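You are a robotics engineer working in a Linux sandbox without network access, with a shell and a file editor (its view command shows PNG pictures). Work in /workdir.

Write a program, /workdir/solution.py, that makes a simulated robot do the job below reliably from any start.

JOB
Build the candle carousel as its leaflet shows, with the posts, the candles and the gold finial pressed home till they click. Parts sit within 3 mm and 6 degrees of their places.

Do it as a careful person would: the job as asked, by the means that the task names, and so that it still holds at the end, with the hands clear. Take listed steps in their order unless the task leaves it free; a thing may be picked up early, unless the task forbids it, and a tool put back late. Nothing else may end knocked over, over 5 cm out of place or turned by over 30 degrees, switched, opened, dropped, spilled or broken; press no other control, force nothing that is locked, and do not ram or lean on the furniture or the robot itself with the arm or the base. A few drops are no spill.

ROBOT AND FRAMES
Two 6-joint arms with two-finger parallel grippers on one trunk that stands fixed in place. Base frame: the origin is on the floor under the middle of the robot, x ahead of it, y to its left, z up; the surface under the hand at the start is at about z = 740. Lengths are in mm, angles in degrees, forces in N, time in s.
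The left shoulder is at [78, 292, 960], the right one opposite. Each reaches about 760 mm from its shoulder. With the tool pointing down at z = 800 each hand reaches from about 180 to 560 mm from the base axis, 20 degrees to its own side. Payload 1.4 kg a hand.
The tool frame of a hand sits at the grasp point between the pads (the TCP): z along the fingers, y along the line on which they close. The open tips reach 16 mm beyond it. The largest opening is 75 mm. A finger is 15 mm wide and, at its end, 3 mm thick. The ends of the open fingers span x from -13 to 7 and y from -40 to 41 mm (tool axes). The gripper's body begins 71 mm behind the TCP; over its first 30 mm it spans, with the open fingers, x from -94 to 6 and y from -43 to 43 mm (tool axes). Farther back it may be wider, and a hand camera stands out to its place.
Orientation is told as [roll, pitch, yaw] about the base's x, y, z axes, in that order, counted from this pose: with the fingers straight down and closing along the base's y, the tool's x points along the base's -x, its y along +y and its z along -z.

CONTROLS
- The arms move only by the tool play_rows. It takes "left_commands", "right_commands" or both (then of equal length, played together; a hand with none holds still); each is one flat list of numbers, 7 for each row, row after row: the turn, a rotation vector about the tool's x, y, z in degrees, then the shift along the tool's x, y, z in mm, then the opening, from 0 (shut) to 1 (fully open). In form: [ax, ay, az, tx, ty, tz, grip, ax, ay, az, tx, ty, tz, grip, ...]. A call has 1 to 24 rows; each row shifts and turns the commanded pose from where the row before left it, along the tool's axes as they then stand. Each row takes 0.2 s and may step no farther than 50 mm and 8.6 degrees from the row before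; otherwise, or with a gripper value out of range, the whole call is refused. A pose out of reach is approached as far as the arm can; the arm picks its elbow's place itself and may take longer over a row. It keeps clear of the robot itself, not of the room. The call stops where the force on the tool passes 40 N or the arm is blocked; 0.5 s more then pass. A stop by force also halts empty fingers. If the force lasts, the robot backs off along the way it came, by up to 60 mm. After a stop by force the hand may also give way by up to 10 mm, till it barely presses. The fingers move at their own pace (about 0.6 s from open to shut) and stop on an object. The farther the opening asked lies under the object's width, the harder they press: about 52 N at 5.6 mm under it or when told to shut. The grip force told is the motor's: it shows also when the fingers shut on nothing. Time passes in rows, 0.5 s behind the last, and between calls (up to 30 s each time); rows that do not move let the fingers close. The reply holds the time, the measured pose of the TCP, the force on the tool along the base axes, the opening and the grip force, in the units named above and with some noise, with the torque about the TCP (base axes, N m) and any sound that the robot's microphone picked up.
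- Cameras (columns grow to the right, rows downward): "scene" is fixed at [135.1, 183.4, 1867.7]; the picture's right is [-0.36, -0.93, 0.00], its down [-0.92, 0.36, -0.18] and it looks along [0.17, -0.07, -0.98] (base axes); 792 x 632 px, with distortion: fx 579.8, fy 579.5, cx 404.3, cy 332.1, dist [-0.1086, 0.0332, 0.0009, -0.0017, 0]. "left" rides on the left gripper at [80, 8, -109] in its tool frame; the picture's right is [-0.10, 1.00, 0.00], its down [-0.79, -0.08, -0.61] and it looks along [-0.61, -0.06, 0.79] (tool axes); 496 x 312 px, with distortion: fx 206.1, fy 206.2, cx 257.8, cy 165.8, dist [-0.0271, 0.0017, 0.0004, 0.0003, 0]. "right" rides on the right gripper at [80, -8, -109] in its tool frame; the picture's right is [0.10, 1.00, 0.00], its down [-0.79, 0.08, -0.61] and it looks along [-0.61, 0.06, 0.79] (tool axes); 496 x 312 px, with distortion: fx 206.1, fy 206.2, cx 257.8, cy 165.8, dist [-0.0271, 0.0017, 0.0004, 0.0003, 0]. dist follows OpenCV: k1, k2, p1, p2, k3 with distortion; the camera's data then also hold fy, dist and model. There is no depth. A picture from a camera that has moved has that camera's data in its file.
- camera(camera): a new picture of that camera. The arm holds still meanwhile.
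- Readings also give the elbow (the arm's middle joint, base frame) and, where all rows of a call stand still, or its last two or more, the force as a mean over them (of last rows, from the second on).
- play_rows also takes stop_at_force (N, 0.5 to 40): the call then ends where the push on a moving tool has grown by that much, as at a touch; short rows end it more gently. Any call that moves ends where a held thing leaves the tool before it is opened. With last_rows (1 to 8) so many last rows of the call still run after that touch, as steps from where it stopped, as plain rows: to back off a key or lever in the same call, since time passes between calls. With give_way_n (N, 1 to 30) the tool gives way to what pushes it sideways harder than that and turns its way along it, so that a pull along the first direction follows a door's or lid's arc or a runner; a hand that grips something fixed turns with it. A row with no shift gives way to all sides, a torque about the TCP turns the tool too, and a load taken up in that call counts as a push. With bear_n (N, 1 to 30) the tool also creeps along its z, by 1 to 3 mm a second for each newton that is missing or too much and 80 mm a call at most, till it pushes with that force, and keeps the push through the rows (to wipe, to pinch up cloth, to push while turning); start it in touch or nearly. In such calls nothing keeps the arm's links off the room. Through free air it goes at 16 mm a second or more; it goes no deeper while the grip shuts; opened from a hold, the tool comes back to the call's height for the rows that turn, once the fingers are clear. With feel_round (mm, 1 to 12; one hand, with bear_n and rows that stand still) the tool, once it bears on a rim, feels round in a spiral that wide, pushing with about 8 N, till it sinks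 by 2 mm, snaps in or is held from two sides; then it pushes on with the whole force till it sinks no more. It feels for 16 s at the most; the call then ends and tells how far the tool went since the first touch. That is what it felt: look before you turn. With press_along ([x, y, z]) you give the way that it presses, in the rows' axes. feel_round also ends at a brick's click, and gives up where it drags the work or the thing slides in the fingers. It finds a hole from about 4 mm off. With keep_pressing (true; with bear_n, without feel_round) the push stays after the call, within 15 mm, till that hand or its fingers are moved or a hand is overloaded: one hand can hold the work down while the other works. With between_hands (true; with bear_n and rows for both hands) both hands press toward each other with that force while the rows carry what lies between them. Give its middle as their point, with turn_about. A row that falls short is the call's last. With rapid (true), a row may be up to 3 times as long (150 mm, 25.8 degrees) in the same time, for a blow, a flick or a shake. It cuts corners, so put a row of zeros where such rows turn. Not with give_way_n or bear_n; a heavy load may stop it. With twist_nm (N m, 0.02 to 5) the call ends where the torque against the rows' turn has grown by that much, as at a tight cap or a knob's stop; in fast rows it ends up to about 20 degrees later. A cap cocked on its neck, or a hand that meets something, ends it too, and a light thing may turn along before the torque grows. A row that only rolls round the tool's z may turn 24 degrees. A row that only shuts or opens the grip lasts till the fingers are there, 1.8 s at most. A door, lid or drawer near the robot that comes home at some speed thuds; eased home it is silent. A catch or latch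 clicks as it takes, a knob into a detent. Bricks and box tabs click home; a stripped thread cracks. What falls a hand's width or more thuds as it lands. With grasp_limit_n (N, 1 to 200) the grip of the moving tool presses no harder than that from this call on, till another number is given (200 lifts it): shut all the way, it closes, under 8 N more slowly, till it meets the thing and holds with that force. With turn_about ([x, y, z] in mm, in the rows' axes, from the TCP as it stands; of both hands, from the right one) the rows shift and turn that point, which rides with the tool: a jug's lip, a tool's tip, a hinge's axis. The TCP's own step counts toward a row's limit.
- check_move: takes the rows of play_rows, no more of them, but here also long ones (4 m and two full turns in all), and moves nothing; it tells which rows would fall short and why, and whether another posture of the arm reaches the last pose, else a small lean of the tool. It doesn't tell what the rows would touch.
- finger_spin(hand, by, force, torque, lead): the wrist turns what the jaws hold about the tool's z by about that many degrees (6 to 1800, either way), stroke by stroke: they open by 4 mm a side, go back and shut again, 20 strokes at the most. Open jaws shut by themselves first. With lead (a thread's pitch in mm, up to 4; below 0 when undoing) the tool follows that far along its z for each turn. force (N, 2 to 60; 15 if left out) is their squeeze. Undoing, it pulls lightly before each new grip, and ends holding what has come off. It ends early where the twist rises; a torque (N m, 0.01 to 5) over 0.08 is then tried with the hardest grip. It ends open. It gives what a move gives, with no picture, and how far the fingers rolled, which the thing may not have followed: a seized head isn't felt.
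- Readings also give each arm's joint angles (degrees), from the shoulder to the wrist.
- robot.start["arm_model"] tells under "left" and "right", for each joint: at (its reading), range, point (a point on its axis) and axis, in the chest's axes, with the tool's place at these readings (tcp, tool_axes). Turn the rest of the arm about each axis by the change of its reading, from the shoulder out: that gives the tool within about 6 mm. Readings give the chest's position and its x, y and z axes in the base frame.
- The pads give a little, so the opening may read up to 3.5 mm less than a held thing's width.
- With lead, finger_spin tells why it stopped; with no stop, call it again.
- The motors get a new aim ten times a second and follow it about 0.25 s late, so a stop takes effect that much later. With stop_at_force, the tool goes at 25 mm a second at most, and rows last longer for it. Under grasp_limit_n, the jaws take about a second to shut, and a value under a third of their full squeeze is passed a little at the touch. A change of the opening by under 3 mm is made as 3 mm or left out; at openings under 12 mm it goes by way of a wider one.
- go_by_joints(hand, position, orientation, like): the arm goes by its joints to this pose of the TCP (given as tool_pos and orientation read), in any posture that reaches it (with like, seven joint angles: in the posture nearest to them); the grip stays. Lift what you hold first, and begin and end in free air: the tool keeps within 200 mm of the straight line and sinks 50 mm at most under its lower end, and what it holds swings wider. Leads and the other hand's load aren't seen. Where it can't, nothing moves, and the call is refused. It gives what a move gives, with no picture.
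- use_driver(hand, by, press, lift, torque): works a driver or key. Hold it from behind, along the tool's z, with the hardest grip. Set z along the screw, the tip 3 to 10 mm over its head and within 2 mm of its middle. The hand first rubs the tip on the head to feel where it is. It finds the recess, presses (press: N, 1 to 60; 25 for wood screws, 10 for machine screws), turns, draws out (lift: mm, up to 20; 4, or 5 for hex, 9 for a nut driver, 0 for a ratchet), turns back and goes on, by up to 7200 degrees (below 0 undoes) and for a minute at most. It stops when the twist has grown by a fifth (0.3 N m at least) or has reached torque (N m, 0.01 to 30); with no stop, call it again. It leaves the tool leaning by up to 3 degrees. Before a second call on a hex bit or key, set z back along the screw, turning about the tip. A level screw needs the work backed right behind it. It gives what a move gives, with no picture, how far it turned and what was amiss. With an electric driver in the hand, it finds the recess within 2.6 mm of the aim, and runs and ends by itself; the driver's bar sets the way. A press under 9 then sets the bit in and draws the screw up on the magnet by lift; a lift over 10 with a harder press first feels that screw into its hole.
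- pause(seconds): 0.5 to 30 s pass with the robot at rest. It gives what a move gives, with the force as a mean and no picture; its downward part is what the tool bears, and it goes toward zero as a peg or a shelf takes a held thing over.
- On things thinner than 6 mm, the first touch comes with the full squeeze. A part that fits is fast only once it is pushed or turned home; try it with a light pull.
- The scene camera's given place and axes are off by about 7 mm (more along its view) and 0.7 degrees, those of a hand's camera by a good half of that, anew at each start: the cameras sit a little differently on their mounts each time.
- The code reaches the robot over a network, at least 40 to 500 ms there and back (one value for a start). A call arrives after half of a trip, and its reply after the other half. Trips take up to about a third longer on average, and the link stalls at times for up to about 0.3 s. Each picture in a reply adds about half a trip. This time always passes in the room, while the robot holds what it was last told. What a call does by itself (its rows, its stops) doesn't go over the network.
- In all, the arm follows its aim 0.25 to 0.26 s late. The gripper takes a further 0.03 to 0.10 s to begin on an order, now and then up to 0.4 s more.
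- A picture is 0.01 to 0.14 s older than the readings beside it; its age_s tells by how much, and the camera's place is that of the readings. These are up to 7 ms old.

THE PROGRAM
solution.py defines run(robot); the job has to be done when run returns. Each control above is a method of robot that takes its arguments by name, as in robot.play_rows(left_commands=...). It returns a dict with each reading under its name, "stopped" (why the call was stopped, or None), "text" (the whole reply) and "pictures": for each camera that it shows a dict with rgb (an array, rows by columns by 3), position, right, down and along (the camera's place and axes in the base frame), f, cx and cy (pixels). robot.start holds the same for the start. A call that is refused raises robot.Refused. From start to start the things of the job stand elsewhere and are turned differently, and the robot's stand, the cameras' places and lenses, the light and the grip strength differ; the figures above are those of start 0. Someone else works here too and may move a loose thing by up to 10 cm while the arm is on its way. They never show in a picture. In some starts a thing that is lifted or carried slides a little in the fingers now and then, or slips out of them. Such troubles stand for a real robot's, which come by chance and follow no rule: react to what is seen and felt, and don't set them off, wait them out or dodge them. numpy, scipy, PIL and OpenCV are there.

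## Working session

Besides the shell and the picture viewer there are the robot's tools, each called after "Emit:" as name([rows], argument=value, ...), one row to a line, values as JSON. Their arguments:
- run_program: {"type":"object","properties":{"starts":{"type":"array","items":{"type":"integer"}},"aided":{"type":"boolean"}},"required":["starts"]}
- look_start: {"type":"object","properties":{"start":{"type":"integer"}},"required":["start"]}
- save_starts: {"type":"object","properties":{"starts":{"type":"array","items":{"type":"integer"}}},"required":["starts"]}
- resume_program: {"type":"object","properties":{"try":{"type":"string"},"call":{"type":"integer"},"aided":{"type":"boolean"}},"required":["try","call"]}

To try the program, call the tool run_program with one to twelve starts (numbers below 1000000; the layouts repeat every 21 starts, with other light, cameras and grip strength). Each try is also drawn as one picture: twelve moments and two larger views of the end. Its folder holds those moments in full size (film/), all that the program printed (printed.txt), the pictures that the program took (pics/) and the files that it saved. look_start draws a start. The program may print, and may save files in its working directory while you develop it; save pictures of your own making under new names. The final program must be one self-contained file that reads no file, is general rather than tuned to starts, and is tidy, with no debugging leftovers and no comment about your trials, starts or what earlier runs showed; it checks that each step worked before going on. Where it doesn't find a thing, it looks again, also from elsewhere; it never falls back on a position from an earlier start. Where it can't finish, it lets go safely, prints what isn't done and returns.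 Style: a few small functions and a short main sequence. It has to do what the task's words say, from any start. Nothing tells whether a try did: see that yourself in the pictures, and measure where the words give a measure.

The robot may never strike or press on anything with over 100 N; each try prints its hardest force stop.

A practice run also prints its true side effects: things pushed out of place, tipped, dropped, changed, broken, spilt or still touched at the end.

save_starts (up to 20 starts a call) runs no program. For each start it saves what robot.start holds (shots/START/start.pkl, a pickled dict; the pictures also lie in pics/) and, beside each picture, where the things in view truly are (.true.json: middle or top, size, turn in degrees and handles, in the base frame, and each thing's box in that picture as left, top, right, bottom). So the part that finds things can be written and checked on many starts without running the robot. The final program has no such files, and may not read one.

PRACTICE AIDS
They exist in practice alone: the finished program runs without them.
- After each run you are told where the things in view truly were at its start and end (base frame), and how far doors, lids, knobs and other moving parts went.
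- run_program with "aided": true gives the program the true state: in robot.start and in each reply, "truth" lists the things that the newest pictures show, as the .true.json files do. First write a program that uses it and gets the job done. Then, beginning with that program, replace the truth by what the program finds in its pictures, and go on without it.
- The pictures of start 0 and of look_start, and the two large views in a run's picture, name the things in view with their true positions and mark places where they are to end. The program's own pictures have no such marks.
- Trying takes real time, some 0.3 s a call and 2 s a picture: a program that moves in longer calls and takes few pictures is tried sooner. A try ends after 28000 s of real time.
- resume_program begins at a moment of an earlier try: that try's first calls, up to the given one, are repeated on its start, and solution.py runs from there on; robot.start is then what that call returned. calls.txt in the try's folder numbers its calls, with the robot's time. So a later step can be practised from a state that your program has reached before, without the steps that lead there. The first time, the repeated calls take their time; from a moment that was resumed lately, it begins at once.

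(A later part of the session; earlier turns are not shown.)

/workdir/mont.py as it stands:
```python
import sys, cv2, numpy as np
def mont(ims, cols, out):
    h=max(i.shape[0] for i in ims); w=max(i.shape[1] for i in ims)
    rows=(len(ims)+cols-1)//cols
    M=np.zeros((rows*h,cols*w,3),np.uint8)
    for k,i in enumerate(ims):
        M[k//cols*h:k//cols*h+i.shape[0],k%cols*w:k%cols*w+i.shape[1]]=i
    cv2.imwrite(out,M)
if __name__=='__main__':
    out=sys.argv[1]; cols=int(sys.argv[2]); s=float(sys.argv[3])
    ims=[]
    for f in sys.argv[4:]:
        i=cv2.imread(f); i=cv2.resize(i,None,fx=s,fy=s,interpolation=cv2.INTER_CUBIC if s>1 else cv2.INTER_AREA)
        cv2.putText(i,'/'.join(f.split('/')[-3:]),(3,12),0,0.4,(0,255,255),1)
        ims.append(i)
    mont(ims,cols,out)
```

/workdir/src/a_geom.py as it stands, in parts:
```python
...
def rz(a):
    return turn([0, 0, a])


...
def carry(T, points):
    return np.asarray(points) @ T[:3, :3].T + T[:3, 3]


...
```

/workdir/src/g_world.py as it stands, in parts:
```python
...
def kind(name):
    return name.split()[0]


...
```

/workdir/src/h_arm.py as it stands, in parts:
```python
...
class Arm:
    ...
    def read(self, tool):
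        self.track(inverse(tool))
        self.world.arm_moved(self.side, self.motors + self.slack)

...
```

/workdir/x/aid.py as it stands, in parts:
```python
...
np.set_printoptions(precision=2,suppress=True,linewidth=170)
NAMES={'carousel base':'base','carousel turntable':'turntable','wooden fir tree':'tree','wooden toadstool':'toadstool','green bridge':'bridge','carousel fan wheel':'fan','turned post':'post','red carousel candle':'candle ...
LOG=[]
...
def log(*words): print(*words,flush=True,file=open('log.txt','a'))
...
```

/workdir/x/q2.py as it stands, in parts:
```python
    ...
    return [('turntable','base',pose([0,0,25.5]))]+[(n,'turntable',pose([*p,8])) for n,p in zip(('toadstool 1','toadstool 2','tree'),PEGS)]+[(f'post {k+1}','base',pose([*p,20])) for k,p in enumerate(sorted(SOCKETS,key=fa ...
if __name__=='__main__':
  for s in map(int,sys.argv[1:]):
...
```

```bash
cd /workdir && wc -l runs/020*/log.txt && sed 's/  */ /g; s/toadstool/toad/g; s/turntable/tt/g; s/\[ /[/g' runs/020_start4/log.txt | head -130 | cut -c1-190
```

```text
  2904 runs/020_start0/log.txt
  1170 runs/020_start10/log.txt
   132 runs/020_start12/log.txt
  1520 runs/020_start4/log.txt
  1036 runs/020_start6/log.txt
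  1214 runs/020_start8/log.txt
  7976 total
 survey scene 0 NEW base 0.43, NEW block 0.70, NEW fan 0.85, NEW tt 0.54, NEW bridge 0.18, NEW toad 1 0.78, NEW toad 2 0.15, NEW tree 0.91, NEW finial 0.75, NEW post 1 0.84, NEW post 2 0.23,
 travel left 1 err [-0.97 -3.5 -2.45] t 20.4 
 travel right 1 err [-0.24 1.93 -0.64] t 27.8 
 survey scene 1 base 0.92, block 0.93, fan 0.91, tt 0.57, toad 1 0.92, tree 1.00, finial 0.82, post 1 0.87, NEW bridge 0.93, NEW toad 2 0.82, NEW post 2 0.19, NEW candle 1 0.02, NEW candle 2
 travel left 1 err [0.81 -2.25 2.71] t 38.7 
 survey left 2 base 0.89, block 0.87, fan 0.83, tt 0.57, bridge 0.98, toad 1 0.74, tree 0.76, NEW post 2 0.65, NEW candle 1 0.74, NEW candle 2 0.72, NEW candle 3 0.68, NEW candle 4 0.51
 travel left 1 err [-0.52 -0.21 -0.93] t 47.9 
 travel right 1 err [-0.66 1.41 -3.18] t 55.2 
 survey right 3 base 0.83, block 0.93, fan 0.97, tt 0.55, bridge 1.00, toad 1 0.89, post 1 0.00, post 2 0.66, candle 1 0.94, candle 2 0.89, candle 3 0.94, candle 4 0.94, RE post 1 0.55
 survey scene 4 base 0.93, block 0.96, fan 0.90, tt 0.57, bridge 0.96, toad 1 0.92, toad 2 1.00, tree 1.00, finial 0.82, post 1 0.52, post 2 0.54, candle 2 0.63, candle 3 0.73, candle 4 0.79
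tt 109 left 30 t 55.2
 travel right 1 err [-0.05 -1.15 2.81] t 65.5 
 travel left 1 err [0.12 0.36 -0.16] t 72.6 
 look 5 tt 0.71 2.5/0.4
 travel left 1 err [-0.08 -1.06 1.9 ] t 76.0 
 look 6 tt 0.72 1.7/0.3
 grasp err [-0.14 1.29 1.23]
 width 10.9 50.8 
 lifted 10.9 
 look 7 tt 0.70 1.0/1.0
 in hand [-1.67 -0.15 0.42 0.08 -0.5 -0.05]
 travel left 2 err [-1.96 0.98 -0.81] t 83.7 
 look 8 base 0.90 5.3/0.7, tt 0.63 0.3/0.2
 hover [1.01 -0.89 36.13] tilt 0.5 F [3. -2. 1.] t 86.3 
 look 9 base 0.92 1.0/0.2, tt 0.64 0.2/0.2
 miss [0.23 -1.54 0.03 0.03] z 36.7
 creep 6 -0.54
 miss [-0.3 -1.19 0.06 -0. ] z 36.1
 creep 3 -0.25
 miss [0.81 0.78 0.06 -0.03] z 40.0
 creep 3 0.24
 miss [0.77 0.71 0.04 -0.05] z 39.0
 creep 3 0.22
 miss [-1.45 -2.03 0.1 0.01] z 35.6
 creep 3 -0.54
 miss [0.29 0.71 0.06 -0.06] z 38.8
 creep 6 0.07
 miss [0.71 0.37 0.03 -0.03] z 38.9
 creep 6 -0.22
 look 10 base 0.85 0.2/0.0, tt 0.64 0.1/0.1
 miss [0.67 0.9 0.05 -0.05] z 39.2
 creep 3 0.24
 miss [0.11 -0.18 0.05 -0.03] z 37.1
 drop [-0.52 0.06 30.87] tilt 0.3 F [-6. 4. -2.] t 102.0 
 sink [0.91 -0.69 26.42] tilt 0.2 F [1. -0. 2.] t 104.0 
 sink [-0.36 -0.5 -0.66] tilt 0.1 F [-1. -1. 1.] t 107.0 
 look 11 base 0.91 0.4/0.2, tt 0.66 0.1/0.1
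 in [-0.21 -0.3 0.45] tilt 0.1 F [-1. 1. -2.] t 108.1 
 spin of tt 22 0.43 next 0.13
 look 12 base 0.91 0.8/0.1, tt 0.68 1.6/1.5
 seated tt [-0.45 -0.96 0.79 0.14 -0. 0.49] clicked False True
 survey scene 13 base 0.77, block 0.96, fan 0.89, bridge 0.40, toad 1 0.96, toad 2 1.00, tree 1.00, finial 0.82, tt 0.20, post 1 0.65, post 2 0.60, candle 1 0.78, candle 2 0.71, candle 3 0.7
toad 2 110 right 46 t 113.7
 travel left 2 err [-0.36 0.2 2.5 ] t 126.7 
 travel right 2 err [-0.03 -0.82 2.02] t 137.9 
 look 14 toad 2 0.75 17.7/2.2
 travel right 1 err [0.33 1.52 3.24] t 142.6 
 look 15 toad 2 0.65 4.7/0.3
 grasp err [0.19 1.34 -0.9 ]
 width 29.1 51.1 
 lifted 29.1 
 look 16 toad 2 0.88 0.7/0.7
 in hand [0.38 0.68 -0.35 -0.44 -0. 0.46]
 travel right 2 err [-0.62 -0.86 0.21] t 151.3 
 spin of tt 0 0.65 next 0.08
 look 17 base 0.84 4.0/1.2, tt 0.88 1.6/1.5, toad 2 0.87 0.1/0.1
 hover [2.7 0.2 16.79] tilt 0.6 F [0. 1. 2.] t 154.9 
 spin of tt 0 0.68 next -0.03
 look 18 base 0.79 0.7/0.4, tt 0.82 0.1/0.1, toad 2 0.84 0.1/0.1
 miss [0.84 1.26 0.07 0.03] z 16.5
 creep 4 0.41
 miss [-2.07 -1.07 0.17 0.06] z 13.6
 creep 4 -0.71
 miss [-0.6 -0.22 0.08 0.01] z 14.8
 look 19 base 0.76 0.5/0.1, tt 0.81 0.0/0.0, toad 2 0.82 0.0/0.0
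 miss [-0.37 0.46 0.12 -0.01] z 14.7
 drop [0.21 0.52 8.52] tilt 0.3 F [-1. -1. 3.] t 161.1 
 sink [3.33 0.05 6.39] tilt 0.7 F [1. 0. 3.] t 162.9 
 sink [3.64 -0.03 -1.05] tilt 0.9 F [-1. -0. 1.] t 165.0 
 sink [3.72 -0.11 -0.25] tilt 0.8 F [-1. -1. -2.] t 166.3 
 look 20 base 0.73 1.0/0.1, tt 0.82 0.2/0.1, toad 2 0.76 0.1/0.1
 in [4.09 0.97 -0.41] tilt 0.7 F [-1. -1. -0.] t 167.3 
 MISS [4.09 0.97 -0.41] tilt 0.7 F [-1. -1. -0.] t 167.3 
 spin of tt 0 0.65 next 0.07
 look 21 base 0.76 0.8/0.1, tt 0.83 0.3/0.1, toad 2 0.83 0.0/0.0
 hover [2.23 0.12 16.51] tilt 0.9 F [4. 2. -1.] t 172.1 
 spin of tt 0 0.67 next -0.00
 look 22 base 0.79 0.3/0.1, tt 0.83 0.2/0.1, toad 2 0.80 0.0/0.0
 miss [0.7 0.87 0. -0.01] z 16.4
 creep 4 0.32
 miss [-1.97 -0.99 0.1 0.05] z 13.8
 creep 4 -0.68
 miss [0.03 -0.01 -0. -0. ] z 15.6
 look 23 base 0.77 0.2/0.0, tt 0.87 0.1/0.0, toad 2 0.84 0.0/0.0
 miss [0.57 0.38 0.01 0. ] z 15.9
 creep 4 0.21
 miss [-0.48 -0.23 0.02 0. ] z 15.3
 drop [-2.18 -0.11 8.08] tilt 0.5 F [-0. 0. 1.] t 179.9 
 sink [1.98 -0.26 6.76] tilt 0.5 F [-1. -1. 2.] t 182.2 
 sink [3.91 -0.42 -1.35] tilt 1.0 F [0. 1. 2.] t 184.6 
 sink [4.19 -0.53 -0.12] tilt 0.9 F [1. 1. -0.] t 185.9 
 look 24 base 0.72 0.7/0.1, tt 0.79 0.1/0.0, toad 2 0.69 0.0/0.0
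 in [4.67 0.47 -0.29] tilt 0.8 F [-1. -1. -2.] t 186.9 
 MISS [4.67 0.47 -0.29] tilt 0.8 F [-1. -1. -2.] t 186.9 
 spin of tt 0 0.64 next 0.08
 look 25 base 0.76 0.4/0.0, tt 0.80 0.2/0.1, toad 2 0.82 0.0/0.0
 hover [1.49 0.94 16.06] tilt 0.9 F [3. 2. -2.] t 192.1 
 spin of tt 0 0.68 next -0.00
 look 26 base 0.74 0.3/0.0, tt 0.84 0.1/0.0, toad 2 0.85 0.0/0.0
 miss [1.24 2.05 -0.02 -0.05] z 15.7
 creep 4 0.64
 miss [-2.2 0.13 0.13 0.03] z 13.5
 creep 4 -0.58
 miss [-0.59 0.95 0.04 -0.01] z 14.9
 creep 6 0.90
 miss [-0.03 0.25 -0.06 0.08] z 14.8
 look 27 base 0.77 0.1/0.0, tt 0.81 0.1/0.0, toad 2 0.81 0.0/0.0
 miss [0.69 0.64 -0.05 0.08] z 14.9
 creep 4 0.28
 miss [-2.22 -1.06 0.07 0.14] z 13.1
 creep 4 -0.75
 miss [-0.57 -0.26 -0.03 0.1 ] z 14.9
 drop [-0.45 -0.28 9.82] tilt 0.5 F [0. 0. 1.] t 203.2 
 sink [0.89 0.52 7.45] tilt 0.7 F [-1. -1. 3.] t 205.3 
 sink [3.36 0.43 0.5 ] tilt 1.1 F [0. 1. 2.] t 207.6 
 sink [3.32 0.46 0.99] tilt 1.1 F [1. 2. -1.] t 208.8 
 look 28 base 0.73 0.2/0.0, tt 0.80 0.0/0.0, toad 2 0.77 0.0/0.0
 in [4.49 0.79 1.29] tilt 1.2 F [-1. -1. -1.] t 209.8 
 MISS [4.49 0.79 1.29] tilt 1.2 F [-1. -1. -1.] t 209.8 
 spin of tt 0 0.64 next 0.08
```

```bash
cd /workdir && cat x/show.py x/show2.py x/dev.py; ls runs/020_start4 runs/020_start4/pics | head -30
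```

```text
# show.py RUN idx[,idx...] [names] : logged pictures with the believed outlines
exec(open('/workdir/x/dev.py').read())
L=pickle.load(open(glob.glob(f'/workdir/runs/{sys.argv[1]}*/log.pkl')[0] if not os.path.isdir('/workdir/runs/'+sys.argv[1]) else f'/workdir/runs/{sys.argv[1]}/log.pkl','rb'));ims=[]
idx=[int(i) for i in sys.argv[2].split(',')];raw='raw' in sys.argv;only=[a for a in sys.argv[3:] if a!='raw']
for i in idx:
    e=L[i];P=Picture(e['pic'],list(e['tints']));eye=inv(e['cam']);B={n:(hand_shape(n,round(e['opening'][n]*2)/2) if n in SIDES else SHAPES[kind(n)],eye@T) for n,T in e['poses'].items()}
    W_=900 if len(idx)<=4 else 620;x0,y0,x1,y1=0,0,*P.size
    if only:
        u=np.vstack([P.project(carry(B[n][1],B[n][0].extent)) for n in only if n in B]);x0,y0=np.maximum(u.min(0).astype(int)-25,0);x1,y1=np.minimum(u.max(0).astype(int)+25,P.size)
    s=min(W_/(x1-x0),W_*.64/(y1-y0));im=cv2.resize(np.ascontiguousarray(e['pic']['rgb'][y0:y1,x0:x1,::-1]),None,fx=s,fy=s,interpolation=cv2.INTER_CUBIC)
    for n,(sh,T) in ({} if raw else B).items():
        o=Outline(P,sh,T,[b for m,b in B.items() if m!=n],eye[:3,2])
        if not len(o.points): continue
        d,q=o.candidates(P,2);ok=((abs(d)<.7)&(q>.2)).any(1)
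        for p,k in zip(o.pixels,ok): cv2.circle(im,tuple((((p-[x0,y0]+.5)*s-.5)*16).astype(int)),14,(255,255,0) if k else (255,0,255),-1,cv2.LINE_AA,4)
    if e['side']!='scene': im=cv2.rotate(im,cv2.ROTATE_180)
    cv2.putText(im,f"{i} {e['side']}",(4,16),0,.55,(0,0,255),2);ims.append(im)
c=2 if len(ims)<=4 else 3;h=max(i.shape[0] for i in ims);w=max(i.shape[1] for i in ims);c=max(c,min(len(ims),1860//w));c=min(c,len(ims))
out=np.zeros((h*-(-len(ims)//c),w*c,3),np.uint8)
for k,im in enumerate(ims): out[k//c*h:k//c*h+im.shape[0],k%c*w:k%c*w+im.shape[1]]=im
cv2.imwrite('/workdir/v/s.png',out)
# show2.py RUN idx:name ... : crops round one thing per picture
exec(open('/workdir/x/dev.py').read())
ims=[];cache={}
run=sys.argv[1]
for a in sys.argv[2:]:
    if a[0]=='@': run=a[1:];continue
    if run not in cache: cache[run]=pickle.load(open(glob.glob(f'/workdir/runs/{run}*/log.pkl')[0],'rb'))
    i,n=a.split(':');e=cache[run][int(i)];n=n.replace('_',' ');P=Picture(e['pic'],list(e['tints']));eye=inv(e['cam'])
    B={m:(hand_shape(m,round(e['opening'][m]*2)/2) if m in SIDES else SHAPES[kind(m)],eye@T) for m,T in e['poses'].items()}
    u=P.project(carry(B[n][1],B[n][0].extent));c=(u.min(0)+u.max(0))/2;h=np.ptp(u,axis=0).max()/2+22;s=450/(2*h)
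    im=cv2.warpAffine(np.ascontiguousarray((255*(e['pic']['rgb'][...,::-1]/255.)**.7).astype(np.uint8)),np.array([[s,0,-s*(c[0]-h)],[0,s,-s*(c[1]-h)]]),(450,450),flags=cv2.INTER_CUBIC)
    for m,(sh,T) in B.items():
        if m in SIDES: continue
        o=Outline(P,sh,T,[b for k,b in B.items() if k!=m],eye[:3,2])
        if not len(o.points): continue
        d,q=o.candidates(P,2);ok=((abs(d)<.7)&(q>.2)).any(1)
        for p,k in zip(o.pixels,ok): cv2.circle(im,tuple(((p-c+h)*s*16).astype(int)),20,(255,255,0) if k else (255,0,255),-1,cv2.LINE_AA,4)
    if e['side']!='scene': im=cv2.rotate(im,cv2.ROTATE_180)
    cv2.putText(im,f"{run[-2:]} {i}",(4,16),0,.55,(0,0,255),2);ims.append(im)
c=min(4,len(ims));out=np.zeros((450*-(-len(ims)//c),450*c,3),np.uint8)
for k,im in enumerate(ims): out[k//c*450:k//c*450+450,k%c*450:k%c*450+450]=im
cv2.imwrite('/workdir/v/s.png',out)
import sys,glob,pickle,json,inspect,os
os.environ['OMP_NUM_THREADS']=os.environ['OPENBLAS_NUM_THREADS']='1'
sys.path[:0]=['/workdir','/workdir/x']
for f in sorted(glob.glob('/workdir/src/*.py')): exec(compile(open(f).read(),f,'exec'))
from mont import mont
from scipy.spatial import cKDTree
np.set_printoptions(precision=2,suppress=True,linewidth=170)
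def defaults(f): return {k:v.default for k,v in inspect.signature(f).parameters.items()}
def truth(s):
    th={}
    for c in ('scene','left','right'):
        for t in json.load(open(f'/workdir/shots/{s}/pics/000_{c}.true.json'))['things']: th[(t['name'],tuple(t['centre']))]=t
    return list(th.values())
def start(s): return pickle.load(open(f'/workdir/shots/{s}/start.pkl','rb'))
def cov(t,r): return np.diag(np.r_[np.ones(3)*t,np.ones(3)*r*DEG]**2)
def draw(pic,shape,T,others=(),box=500,pad=10,up=None):
    o=Outline(pic,shape,T,others,up);u=o.pixels
    if not len(u): return np.zeros((50,50,3),np.uint8)
    x0,y0=np.maximum(u.min(0).astype(int)-pad,0);x1,y1=np.minimum(u.max(0).astype(int)+pad,pic.size)
    s=min(box/(x1-x0),box/(y1-y0),9)
    im=cv2.resize(np.clip(pic.rgb[y0:y1,x0:x1,::-1]*170,0,255).astype(np.uint8),None,fx=s,fy=s,interpolation=cv2.INTER_CUBIC)
    d,q=o.candidates(pic,2);ok=((abs(d)<.7)&(q>.2)).any(1)
    for p,k in zip(u,ok): cv2.circle(im,tuple((((p-[x0,y0]+.5)*s-.5)*16).astype(int)),18,(255,255,0) if k else (255,0,255),-1,cv2.LINE_AA,4)
    return cv2.rotate(im,cv2.ROTATE_180) if pic.size[0]==496 else im
def joint(build,P,free,views,widths=(1.5,1.2,1,.8,.6,.5,.4,.4),psig=2.,quiet=False):
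    """views: list of dict(pic,T,others,sig)"""
    P=dict(P);P0=dict(P);n=len(free)
    for v in views: v.setdefault('T0',v['T'])
    for w in widths:
        sh=build(**P);alt=[build(**{**P,k:P[k]+.02}) for k in free]
        A=np.eye(n)/psig**2;b=np.array([P0[k]-P[k] for k in free])/psig**2;keep=[];E=[]
        for v in views:
            pic,T=v['pic'],v['T'];o=Outline(pic,sh,T,v.get('others',()),v.get('up'))
            d,q=o.candidates(pic,3);J=o.rates(pic,T);eye=inv(T)[:3,3];step=2.5*np.linalg.norm(carry(T,sh.middle))/pic.focal[0]
            K=[]
            for a in alt:
                X=a.borders(eye,step)[0];dist,i=cKDTree(X).query(o.points)
                K.append(((pic.project(carry(T,X[i]))-o.pixels)*o.normals).sum(1)/.02*(dist<.06))
            K=np.array(K).T.reshape(len(d),n);bel=q*np.exp(-.5*(d/w)**2);bel/=bel.sum(1,keepdims=True)+.25;W=bel.sum(1)/w**2;r=(bel*d).sum(1)/w**2
            pr=np.linalg.inv(v.get('sig',cov(10,3)));H=(J.T*W)@J+pr;g=J.T@r-pr@gap(v['T0'],T);B=(K.T*W)@J;Hi=np.linalg.inv(H)
            A+=(K.T*W)@K-B@Hi@B.T;b+=K.T@r-B@Hi@g;keep.append((Hi,g,B));E.append(((bel*d*d).sum(),bel.sum(),(bel.sum(1)>.4).sum(),len(d)))
        x=np.linalg.solve(A,b)
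        for k,y in zip(free,x): P[k]+=y
        for v,(Hi,g,B) in zip(views,keep): v['T']=nudged(v['T'],Hi@(g-B.T@x))
    E=np.sum(E,0);sd=np.sqrt(np.diag(np.linalg.inv(A)))
    if not quiet: print('rms %.3f found %.2f'%(np.sqrt(E[0]/E[1]),E[2]/E[3]),' '.join(f'{k}={P[k]:.2f}'+(f'~{s:.1f}' if s>.15 else '') for k,s in zip(free,sd)))
    return P
runs/020_start4:
calls.txt
film
film.png
log.pkl
log.txt
pics
printed.txt
solution.py

runs/020_start4/pics:
000_left.json
000_left.png
000_right.json
000_right.png
000_scene.json
000_scene.png
003_scene.json
003_scene.png
010_scene.json
010_scene.png
014_left.json
014_left.png
021_right.json
021_right.png
022_scene.json
022_scene.png
029_left.json
029_left.png
031_left.json
```

```bash
cd /workdir && python3 x/show2.py 020_start4 19:toadstool_2 20:toadstool_2 23:toadstool_2 24:toadstool_2 19:turntable 20:turntable 23:turntable 24:turntable
```

```text
(no output)
```

View /workdir/v/s.png

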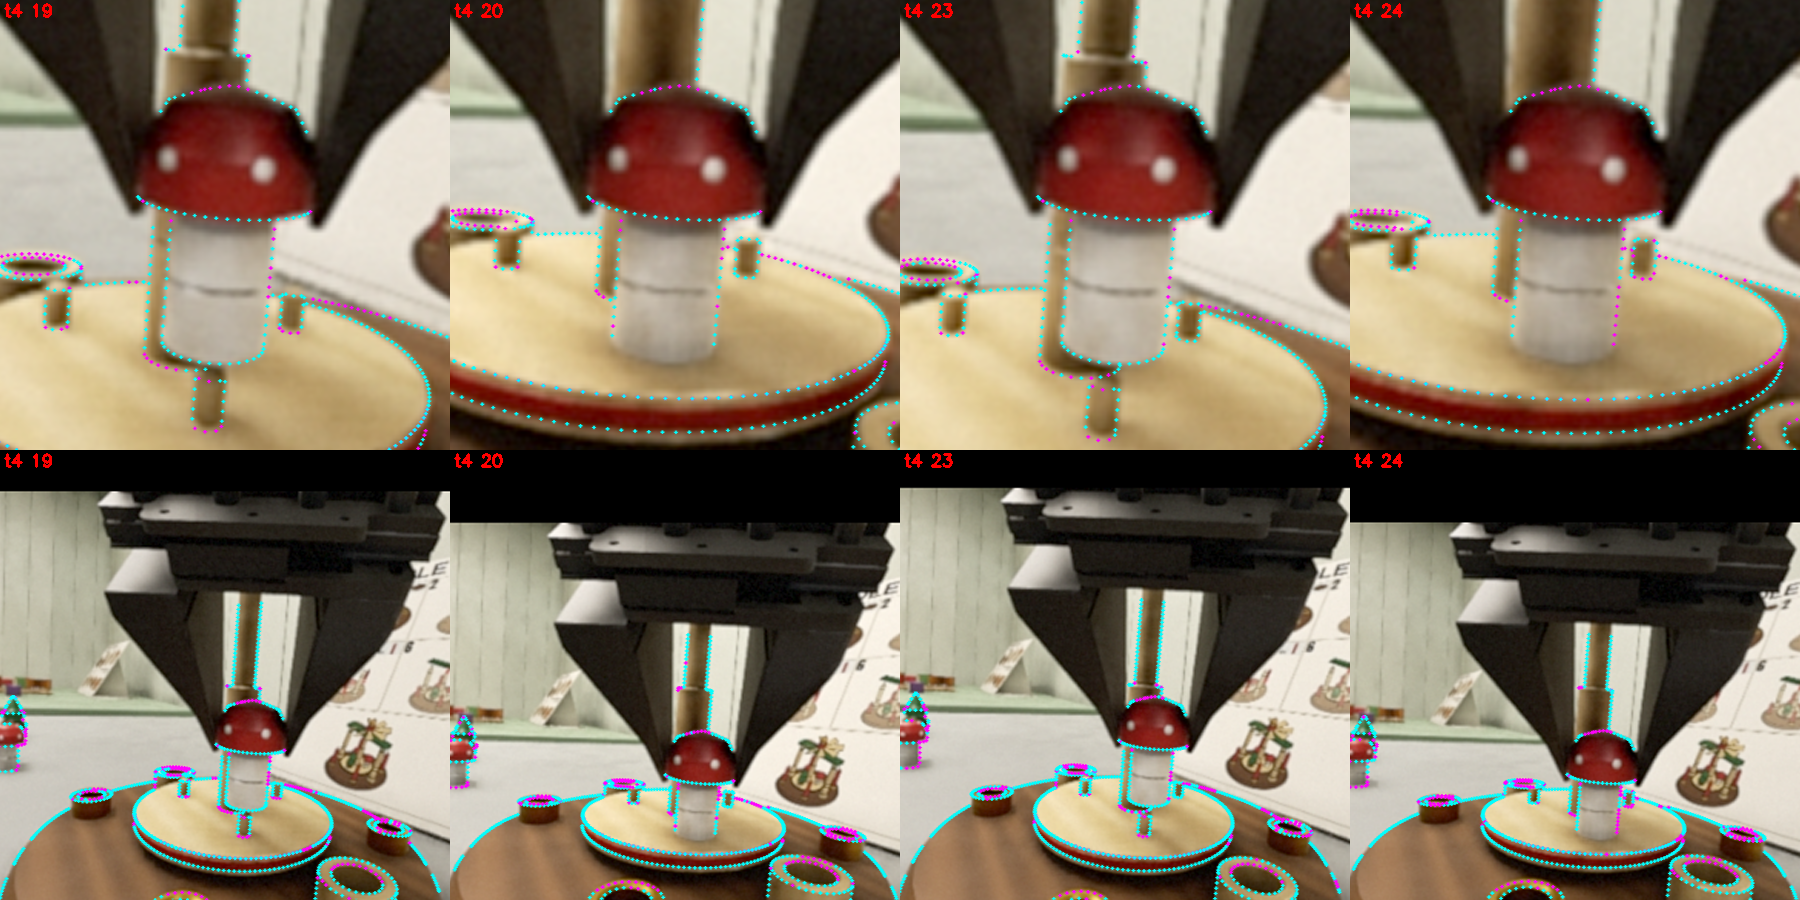

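```bash
cd /workdir && cat > x/c1.py <<'EOF'
# c1.py RUN name first last : believed minus true place of things in the logged looks, in the frame of the viewing direction
exec(open('/workdir/x/dev.py').read())
NAMES={'carousel base':'base','carousel turntable':'turntable','wooden fir tree':'tree','wooden toadstool':'toadstool','green bridge':'bridge','carousel fan wheel':'fan','turned post':'post','red carousel candle':'candle','gold finial':'finial','drilled storage block':'block'}
MID=dict(base=28.3,turntable=89.3,tree=31.5,toadstool=23.3,bridge=6.8,fan=12,post=73,candle=33,finial=17,block=11.4)
def load(run): return pickle.load(open(glob.glob(f'/workdir/runs/{run}*/log.pkl')[0] if not os.path.isdir('/workdir/runs/'+run) else f'/workdir/runs/{run}/log.pkl','rb'))
def true_of(e,n):
    p=carry(e['poses'][n],[0,0,MID[kind(n)]]);T=e['truth'];T=T['things'] if isinstance(T,dict) else T
    c=[t for t in T or () if NAMES.get(t['name'])==kind(n)]
    if not c: return None,None
    t=min(c,key=lambda t:np.linalg.norm(t['centre']-p));return p-t['centre'],t
if __name__=='__main__':
    L=load(sys.argv[1]);names=[a.replace('_',' ') for a in sys.argv[2].split(',')]
    for i in range(int(sys.argv[3]),int(sys.argv[4])+1):
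        e=L[i];a=e['cam'][:3,2];R=rz(np.arctan2(a[1],a[0]));out=[]
        for n in names:
            if n in e['poses']:
                d,t=true_of(e,n)
                if t: out.append(f"{n[:4]} {np.round(d@R,1)} {t['centre']} y{t['yaw']:.0f} t{t.get('tilt',0):.0f}")
        print(i,' | '.join(out))
EOF
python3 x/c1.py 020_start4 base,turntable,toadstool_2 11 30; python3 -c "
import pickle;L=pickle.load(open('/workdir/runs/020_start4/log.pkl','rb'));print(len(L));T=L[20]['truth'];print(T if not isinstance(T,list) else T[:3])"
```

```text
11 base [ 2.  -1.2  0.3] [494.0, 31.0, 768.0] y92 t0 | turn [ 1.9 -1.6 -0.7] [494.0, 31.0, 856.0] y94 t0 | toad [4.  3.  0.3] [264.0, 272.0, 763.0] y-86 t0
12 base [ 2.  -1.2  0.3] [494.0, 31.0, 768.0] y92 t0 | turn [ 1.7 -0.9  0.6] [493.0, 31.0, 855.0] y94 t0 | toad [4.  2.9 0.3] [264.0, 272.0, 763.0] y-86 t0
13 base [ 1.6 -1.2  0.4] [494.0, 31.0, 768.0] y92 t0 | turn [ 2.5 -0.6 -0.1] [493.0, 31.0, 855.0] y94 t0 | toad [3.6 2.9 0.3] [264.0, 272.0, 763.0] y-86 t0
14 base [-2.   0.1  0.4] [494.0, 31.0, 768.0] y92 t0 | turn [-1.8 -1.  -0.1] [493.0, 31.0, 855.0] y94 t0 | toad [ 0.3 -2.5  0.2] [264.0, 272.0, 763.0] y-86 t0
15 base [-1.3 -0.5  0.4] [494.0, 31.0, 768.0] y92 t0 | turn [-1.1 -1.6 -0.1] [493.0, 31.0, 855.0] y94 t0 | toad [ 0.5 -2.8  0.2] [264.0, 272.0, 763.0] y-86 t0
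16 base [-1.4 -0.5  0.4] [494.0, 31.0, 768.0] y92 t0 | turn [-1.1 -1.6 -0.1] [493.0, 31.0, 855.0] y94 t0 | toad [ 0.6 -2.8  1.5] [265.0, 271.0, 791.0] y-86 t1
17 base [-2.3 -0.2  0.5] [494.0, 31.0, 768.0] y92 t0 | turn [-3.1 -1.1  0.1] [493.0, 31.0, 855.0] y94 t0 | toad [ 1.8 -0.7 -1.4] [479.0, 0.0, 828.0] y-106 t0
18 base [-2.6 -0.3  0.5] [494.0, 31.0, 768.0] y92 t0 | turn [-3.4 -1.2 -0. ] [493.0, 31.0, 855.0] y94 t0 | toad [ 1.9 -0.8 -1.8] [478.0, 0.0, 815.0] y-106 t1
19 base [-2.7 -0.4  0.5] [494.0, 31.0, 768.0] y92 t0 | turn [-3.5 -1.3 -0.1] [493.0, 31.0, 855.0] y94 t0 | toad [ 1.3 -0.5 -1.6] [477.0, -1.0, 813.0] y-106 t1
20 base [-2.4 -0.3  0.5] [494.0, 31.0, 768.0] y92 t0 | turn [-3.3 -1.2 -0.1] [493.0, 31.0, 855.0] y94 t0 | toad [ 2.   0.1 -1.8] [479.0, 0.0, 798.0] y-106 t2
21 base [-2.  -0.2  0.5] [494.0, 31.0, 768.0] y92 t0 | turn [-3.  -1.2 -0.1] [493.0, 31.0, 855.0] y94 t0 | toad [ 2.4 -0.7 -1.1] [479.0, 1.0, 817.0] y-106 t2
22 base [-1.9 -0.2  0.5] [494.0, 31.0, 768.0] y92 t0 | turn [-2.9 -1.2 -0.1] [493.0, 31.0, 855.0] y94 t0 | toad [ 2.7 -0.2 -1. ] [478.0, -1.0, 814.0] y-106 t2
23 base [-1.8 -0.2  0.5] [494.0, 31.0, 768.0] y92 t0 | turn [-2.8 -1.3 -0.1] [493.0, 31.0, 855.0] y94 t0 | toad [ 2.9  0.3 -1.5] [478.0, -2.0, 814.0] y-106 t2
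24 base [-1.7 -0.2  0.5] [494.0, 31.0, 768.0] y92 t0 | turn [-2.8 -1.3 -0.1] [493.0, 31.0, 855.0] y95 t0 | toad [ 2.8 -0.5 -1.7] [479.0, 0.0, 798.0] y-106 t2
25 base [-1.6 -0.2  0.5] [494.0, 31.0, 768.0] y92 t0 | turn [-2.7 -1.3 -0.1] [493.0, 31.0, 855.0] y95 t0 | toad [ 3.  -0.1 -1.2] [480.0, 0.0, 817.0] y-106 t2
26 base [-1.6 -0.2  0.5] [494.0, 31.0, 768.0] y92 t0 | turn [-2.7 -1.3 -0.1] [493.0, 31.0, 855.0] y95 t0 | toad [ 2.5 -0.1 -1.7] [478.0, -1.0, 814.0] y-106 t2
27 base [-1.6 -0.1  0.5] [494.0, 31.0, 768.0] y92 t0 | turn [-2.7 -1.2 -0.1] [493.0, 31.0, 855.0] y95 t0 | toad [ 3.2 -0.1 -1.5] [477.0, -3.0, 813.0] y-105 t2
28 base [-1.5 -0.2  0.5] [494.0, 31.0, 768.0] y92 t0 | turn [-2.7 -1.3 -0. ] [493.0, 31.0, 855.0] y96 t0 | toad [ 3.1  0.4 -1.1] [480.0, -1.0, 799.0] y-106 t2
29 base [-1.4 -0.1  0.5] [494.0, 31.0, 768.0] y92 t0 | turn [-2.6 -1.3 -0. ] [493.0, 31.0, 855.0] y96 t0 | toad [ 2.9 -0.4 -1.1] [480.0, 0.0, 817.0] y-106 t2
30 base [-1.5 -0.1  0.5] [494.0, 31.0, 768.0] y92 t0 | turn [-2.7 -1.3 -0. ] [493.0, 31.0, 855.0] y96 t0 | toad [ 3.2  0.2 -1.4] [480.0, -1.0, 814.0] y-105 t2
272
[{'name': 'carousel base', 'centre': [494.0, 31.0, 768.0], 'size': [210.0, 210.0, 57.0], 'yaw': 92.0, 'tilt': 0, 'foot_top_z': [740.0, 797.0]}, {'name': 'carousel turntable', 'centre': [493.0, 31.0, 855.0], 'size': [106.0, 106.0, 179.0], 'yaw': 94.0, 'tilt': 0, 'foot_top_z': [766.0, 945.0]}, {'name': 'wooden fir tree', 'centre': [386.0, 446.0, 771.0], 'size': [31.0, 31.0, 62.0], 'yaw': -102.0, 'tilt': 0, 'foot_top_z': [740.0, 802.0]}]
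```

```bash
cd /workdir && cat > x/c2.py <<'EOF'
import sys,re,glob,numpy as np
np.set_printoptions(precision=1,suppress=True,linewidth=170)
for f in sorted(glob.glob(f'/workdir/runs/{sys.argv[1]}*/log.txt')):
    print(f.split('/')[-2]);cur=None;rows=[]
    def flush():
        if cur: 
            I=np.array([r for k,r in rows if k=='in']).reshape(-1,3);print('  %-26s att %2d in %2d'%(cur,sum(k=='drop' for k,r in rows),len(I)),'mean',I.mean(0) if len(I) else '','sd',I.std(0) if len(I)>1 else '',' '.join(r for k,r in rows if k=='x'))
    for l in open(f):
        m=re.match(r'(\w+(?: \d)?) (\d+ (left|right) -?\d+) t ([\d.]+)',l)
        if m: flush();cur=f'{m[1]} {m[2]} t{float(m[4]):.0f}'.replace('toadstool','toad').replace('left','l').replace('right','r');rows=[];continue
        m=re.match(r'\s+(in|drop) \[([^\]]*)\]',l)
        if m: rows.append((m[1],[float(v) for v in m[2].split()]))
        if l.startswith('TROUBLE'): rows.append(('x','T'))
        m=re.match(r'\s+seated .*\[([^\]]*)\]',l)
        if m: rows.append(('x','seated'+str(np.array([float(v) for v in m[1].split()])[:3])))
        m=re.match(r'\s+press (\d+).*snap',l)
        if m: rows.append(('x','snap'+m[1]))
    flush()
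EOF
python3 x/c2.py 020 | sed 's/  */ /g; s/\[ /[/g'
```

```text
020_start0
 turntable 110 l 20 t59 att 1 in 1 mean [-1.1 -0.1 0.7] sd seated[-1.1 0.3 1.9]
 toad 2 108 l 46 t121 att 21 in 9 mean [5.4 -0.1 0.8] sd [0.6 1. 1.1] T T T
 toad 2 106 l 50 t675 att 5 in 3 mean [2.5 -1. -1.4] sd [2.2 0.6 0.3] seated[-0.2 -0.2 -5.5]
 toad 1 103 l 46 t810 att 10 in 9 mean [4.4 -1.3 -0.1] sd [1.7 1.6 1. ] T seated[-0.6 -1.1 -4.7]
 tree 97 l 46 t1154 att 8 in 0 mean sd T T
 tree 104 r 46 t1589 att 8 in 2 mean [2.5 -2.2 3.5] sd [1.2 0.2 0. ] T
 tree 103 l 50 t1886 att 3 in 3 mean [3.5 -0.3 -0.5] sd [2. 0.3 0.2] seated[-1.4 -0.2 -2.5]
 post 2 104 l 45 t1988 att 2 in 1 mean [1. -0.6 1.5] sd snap22 seated[0.7 -1.5 -0.8]
 post 1 110 r 25 t2069 att 1 in 1 mean [2.1 0.7 0. ] sd snap22 seated[0.8 0.9 -0.8]
 candle 4 108 l 25 t2120 att 1 in 1 mean [1. 0.8 0.7] sd snap22 seated[0.3 -0.1 -0.7]
 candle 2 109 l 25 t2183 att 1 in 1 mean [0.2 0.2 1.5] sd snap28 seated[0.2 0.1 -0.5]
 candle 1 110 r 25 t2234 att 24 in 14 mean [-1.2 0.6 5.1] sd [9.1 0.7 2.2] T T T
 candle 1 109 r 33 t2957 att 2 in 1 mean [1.4 -0.2 0.2] sd snap22 seated[0. 0.1 -0.4]
 candle 3 108 l 33 t3014 att 2 in 1 mean [1.6 0.6 1. ] sd snap22 seated[-0.1 -0.1 0.7]
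 bridge 95 l 25 t3093 att 1 in 1 mean [0.8 1.3 0. ] sd seated[0.2 0.3 0.2]
 fan 86 l 44 t3171 att 3 in 1 mean [-0.2 0.1 0.9] sd seated[0.6 0.4 -0.6]
 finial 99 l 56 t3257 att 19 in 15 mean [4.9 0.6 2.7] sd [1.2 0.6 0.3] T T seated[0.4 -0.4 1.3] snap15 seated[-0.1 0.1 0.2]
020_start10
 turntable 110 l 20 t55 att 1 in 1 mean [-0.9 -0. -0. ] sd seated[0.2 0.8 0.4]
 toad 1 110 l 46 t115 att 17 in 16 mean [4.5 0. 0. ] sd [1. 0.6 1. ] T T T
 toad 2 110 l 46 t473 att 24 in 22 mean [4.4 -0.2 0.2] sd [0.3 0.6 1.1] T T T
 toad 2 109 r 46 t947 att 0 in 0 mean sd T
 tree 106 r 46 t1016 att 3 in 3 mean [2.6 -1.9 0.7] sd [0.6 0.5 1. ] seated[0. 1. -1.]
 toad 2 72 l 50 t1128 att 0 in 0 mean sd 
 toad 2 74 l 50 t1191 att 0 in 0 mean sd 
 toad 2 74 l 50 t1244 att 0 in 0 mean sd T T T T T T T T
020_start12
 turntable 110 l 20 t60 att 0 in 0 mean sd T
 turntable 109 l 30 t90 att 0 in 0 mean sd T T
 turntable 106 l 40 t150 att 3 in 0 mean sd T T T
 turntable 104 l 50 t251 att 0 in 0 mean sd T T
020_start4
 turntable 109 l 30 t55 att 1 in 1 mean [-0.2 -0.3 0.5] sd seated[-0.5 -1. 0.8]
 toad 2 110 r 46 t114 att 24 in 11 mean [4.3 1.1 -0. ] sd [0.5 0.6 0.7] T T T
 toad 2 110 l 46 t689 att 24 in 13 mean [4.1 -1.4 -0.3] sd [1. 1.6 0.8] T T T
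 toad 1 109 l 46 t1228 att 16 in 8 mean [4.4 0.6 0.3] sd [0.6 1.9 0.6] T T
020_start6
 turntable 109 l 30 t52 att 1 in 1 mean [-1.2 0.1 1.8] sd seated[-1.1 -1.1 1.6]
 tree 106 l 46 t105 att 1 in 1 mean [3. 0.1 0.4] sd seated[0.3 -1.4 -0. ] T T T
 toad 2 110 l 46 t437 att 24 in 20 mean [4. -1.5 0.3] sd [2.5 0.8 1.1] T T T
 toad 1 109 l 46 t897 att 16 in 3 mean [5.3 -1.8 3.3] sd [2.5 1.1 3.6] T T
020_start8
 turntable 110 l 20 t89 att 1 in 1 mean [-0.6 -0.2 -0.7] sd seated[-0. -0.5 4. ] T
 turntable 109 l 30 t139 att 1 in 1 mean [-0.4 0.4 -0.4] sd seated[-0.3 -0.3 -0.5]
 toad 2 110 l 46 t209 att 18 in 13 mean [3.9 -1.4 0.4] sd [1.1 0.7 1. ] T T seated[0.9 -0.1 -1.6]
 toad 1 98 l 46 t641 att 10 in 3 mean [3.3 -0.1 -0.5] sd [1.1 2.6 0.2] T seated[0.7 0.8 -2.9]
 tree 96 l 46 t966 att 1 in 1 mean [1.5 0. -0.2] sd seated[0.9 1.1 -1.1]
 post 2 107 l 35 t1021 att 1 in 1 mean [2.5 0.1 0.5] sd snap15 seated[1. 1.6 -1. ]
 post 1 104 l 45 t1064 att 1 in 1 mean [2.8 -0.3 0.7] sd snap28 seated[0.5 1.8 -1.1]
 candle 1 107 l 25 t1111 att 1 in 1 mean [1. -0.9 0.9] sd T snap22 seated[0.1 0.1 -0.2]
 candle 3 107 l 15 t1171 att 1 in 1 mean [0.1 0.1 1.9] sd snap22 seated[0.2 0.1 0.2]
 candle 2 109 l 33 t1230 att 1 in 1 mean [1.7 0.1 1.2] sd snap22 seated[0. 0.1 0.3]
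 candle 4 109 l 33 t1278 att 1 in 1 mean [1.5 0.7 1.1] sd snap22 seated[-0.2 -0.1 0.5]
 bridge 75 l -15 t1328 att 2 in 1 mean [0.2 0.4 -0.2] sd seated[-0.6 0.3 -0.9]
 fan 89 l 35 t1421 att 2 in 1 mean [-2.8 0.4 2.1] sd seated[-0.6 -0.7 -0.4]
 finial 103 l 56 t1493 att 3 in 3 mean [3. -0.3 2.4] sd [1. 0.6 0.4] seated[0.2 -0.2 1.3] snap15 seated[-0. -0. 0.]
```

```bash
cd /workdir && python3 - <<'EOF'
import pickle,glob,collections,numpy as np,json
S=collections.defaultdict(collections.Counter);Z=collections.defaultdict(collections.Counter)
for f in glob.glob('runs/020*/log.pkl'):
    L=pickle.load(open(f,'rb'))
    for e in L:
        for t in e['truth'] or ():
            if t.get('tilt',0)==0: S[t['name']][tuple(t['size'])]+=1;Z[t['name']][(t['centre'][2],*t['foot_top_z'])]+=1
    print(f,len(L))
for k in S: print(k,dict(S[k].most_common(3)),dict(Z[k].most_common(6)))
print([t for t in L[-1]['truth']][-1])
EOF
```

```text
runs/020_start10/log.pkl 270
runs/020_start4/log.pkl 272
runs/020_start12/log.pkl 55
runs/020_start8/log.pkl 254
runs/020_start0/log.pkl 526
runs/020_start6/log.pkl 223
carousel base {(210.0, 210.0, 57.0): 1558} {(768.0, 740.0, 797.0): 1541, (769.0, 740.0, 797.0): 10, (769.0, 740.0, 798.0): 7}
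carousel turntable {(106.0, 106.0, 179.0): 1369} {(855.0, 766.0, 945.0): 1220, (829.0, 740.0, 919.0): 60, (856.0, 766.0, 945.0): 34, (856.0, 766.0, 946.0): 21, (856.0, 765.0, 946.0): 7, (896.0, 806.0, 986.0): 3}
wooden fir tree {(31.0, 31.0, 62.0): 1458} {(771.0, 740.0, 802.0): 863, (805.0, 774.0, 836.0): 592, (836.0, 805.0, 868.0): 1, (801.0, 770.0, 832.0): 1, (834.0, 803.0, 865.0): 1}
wooden toadstool {(31.0, 31.0, 46.0): 1705} {(763.0, 740.0, 786.0): 1103, (797.0, 774.0, 820.0): 579, (830.0, 807.0, 853.0): 2, (800.0, 777.0, 823.0): 2, (828.0, 805.0, 851.0): 2, (789.0, 766.0, 812.0): 2}
green bridge {(192.0, 28.0, 14.0): 1589} {(747.0, 740.0, 754.0): 1453, (897.0, 890.0, 904.0): 132, (811.0, 804.0, 818.0): 1, (929.0, 922.0, 936.0): 1, (898.0, 890.0, 905.0): 1, (961.0, 953.0, 968.0): 1}
carousel fan wheel {(140.0, 140.0, 24.0): 1505} {(752.0, 740.0, 764.0): 1476, (923.0, 911.0, 936.0): 23, (924.0, 911.0, 936.0): 3, (978.0, 966.0, 991.0): 1, (963.0, 950.0, 976.0): 1, (924.0, 912.0, 937.0): 1}
turned post {(18.0, 18.0, 146.0): 3188} {(818.0, 745.0, 891.0): 2502, (833.0, 760.0, 906.0): 678, (834.0, 761.0, 907.0): 2, (847.0, 774.0, 920.0): 2, (853.0, 780.0, 926.0): 1, (850.0, 777.0, 923.0): 1}
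red carousel candle {(14.0, 14.0, 66.0): 6274} {(778.0, 745.0, 811.0): 5317, (793.0, 760.0, 826.0): 925, (794.0, 761.0, 827.0): 5, (812.0, 779.0, 845.0): 4, (773.0, 740.0, 806.0): 4, (813.0, 780.0, 846.0): 3}
drilled storage block {(170.0, 104.0, 23.0): 1499} {(751.0, 740.0, 763.0): 1499}
carousel leaflet {(420.0, 193.0, 265.0): 1475} {(873.0, 740.0, 1005.0): 1475}
gold finial {(22.0, 22.0, 34.0): 9} {(954.0, 937.0, 971.0): 6, (953.0, 936.0, 970.0): 2, (983.0, 966.0, 1000.0): 1}
{'name': 'drilled storage block', 'centre': [584.0, -271.0, 751.0], 'size': [170.0, 104.0, 23.0], 'yaw': -94.0, 'tilt': 0, 'foot_top_z': [740.0, 763.0]}
```

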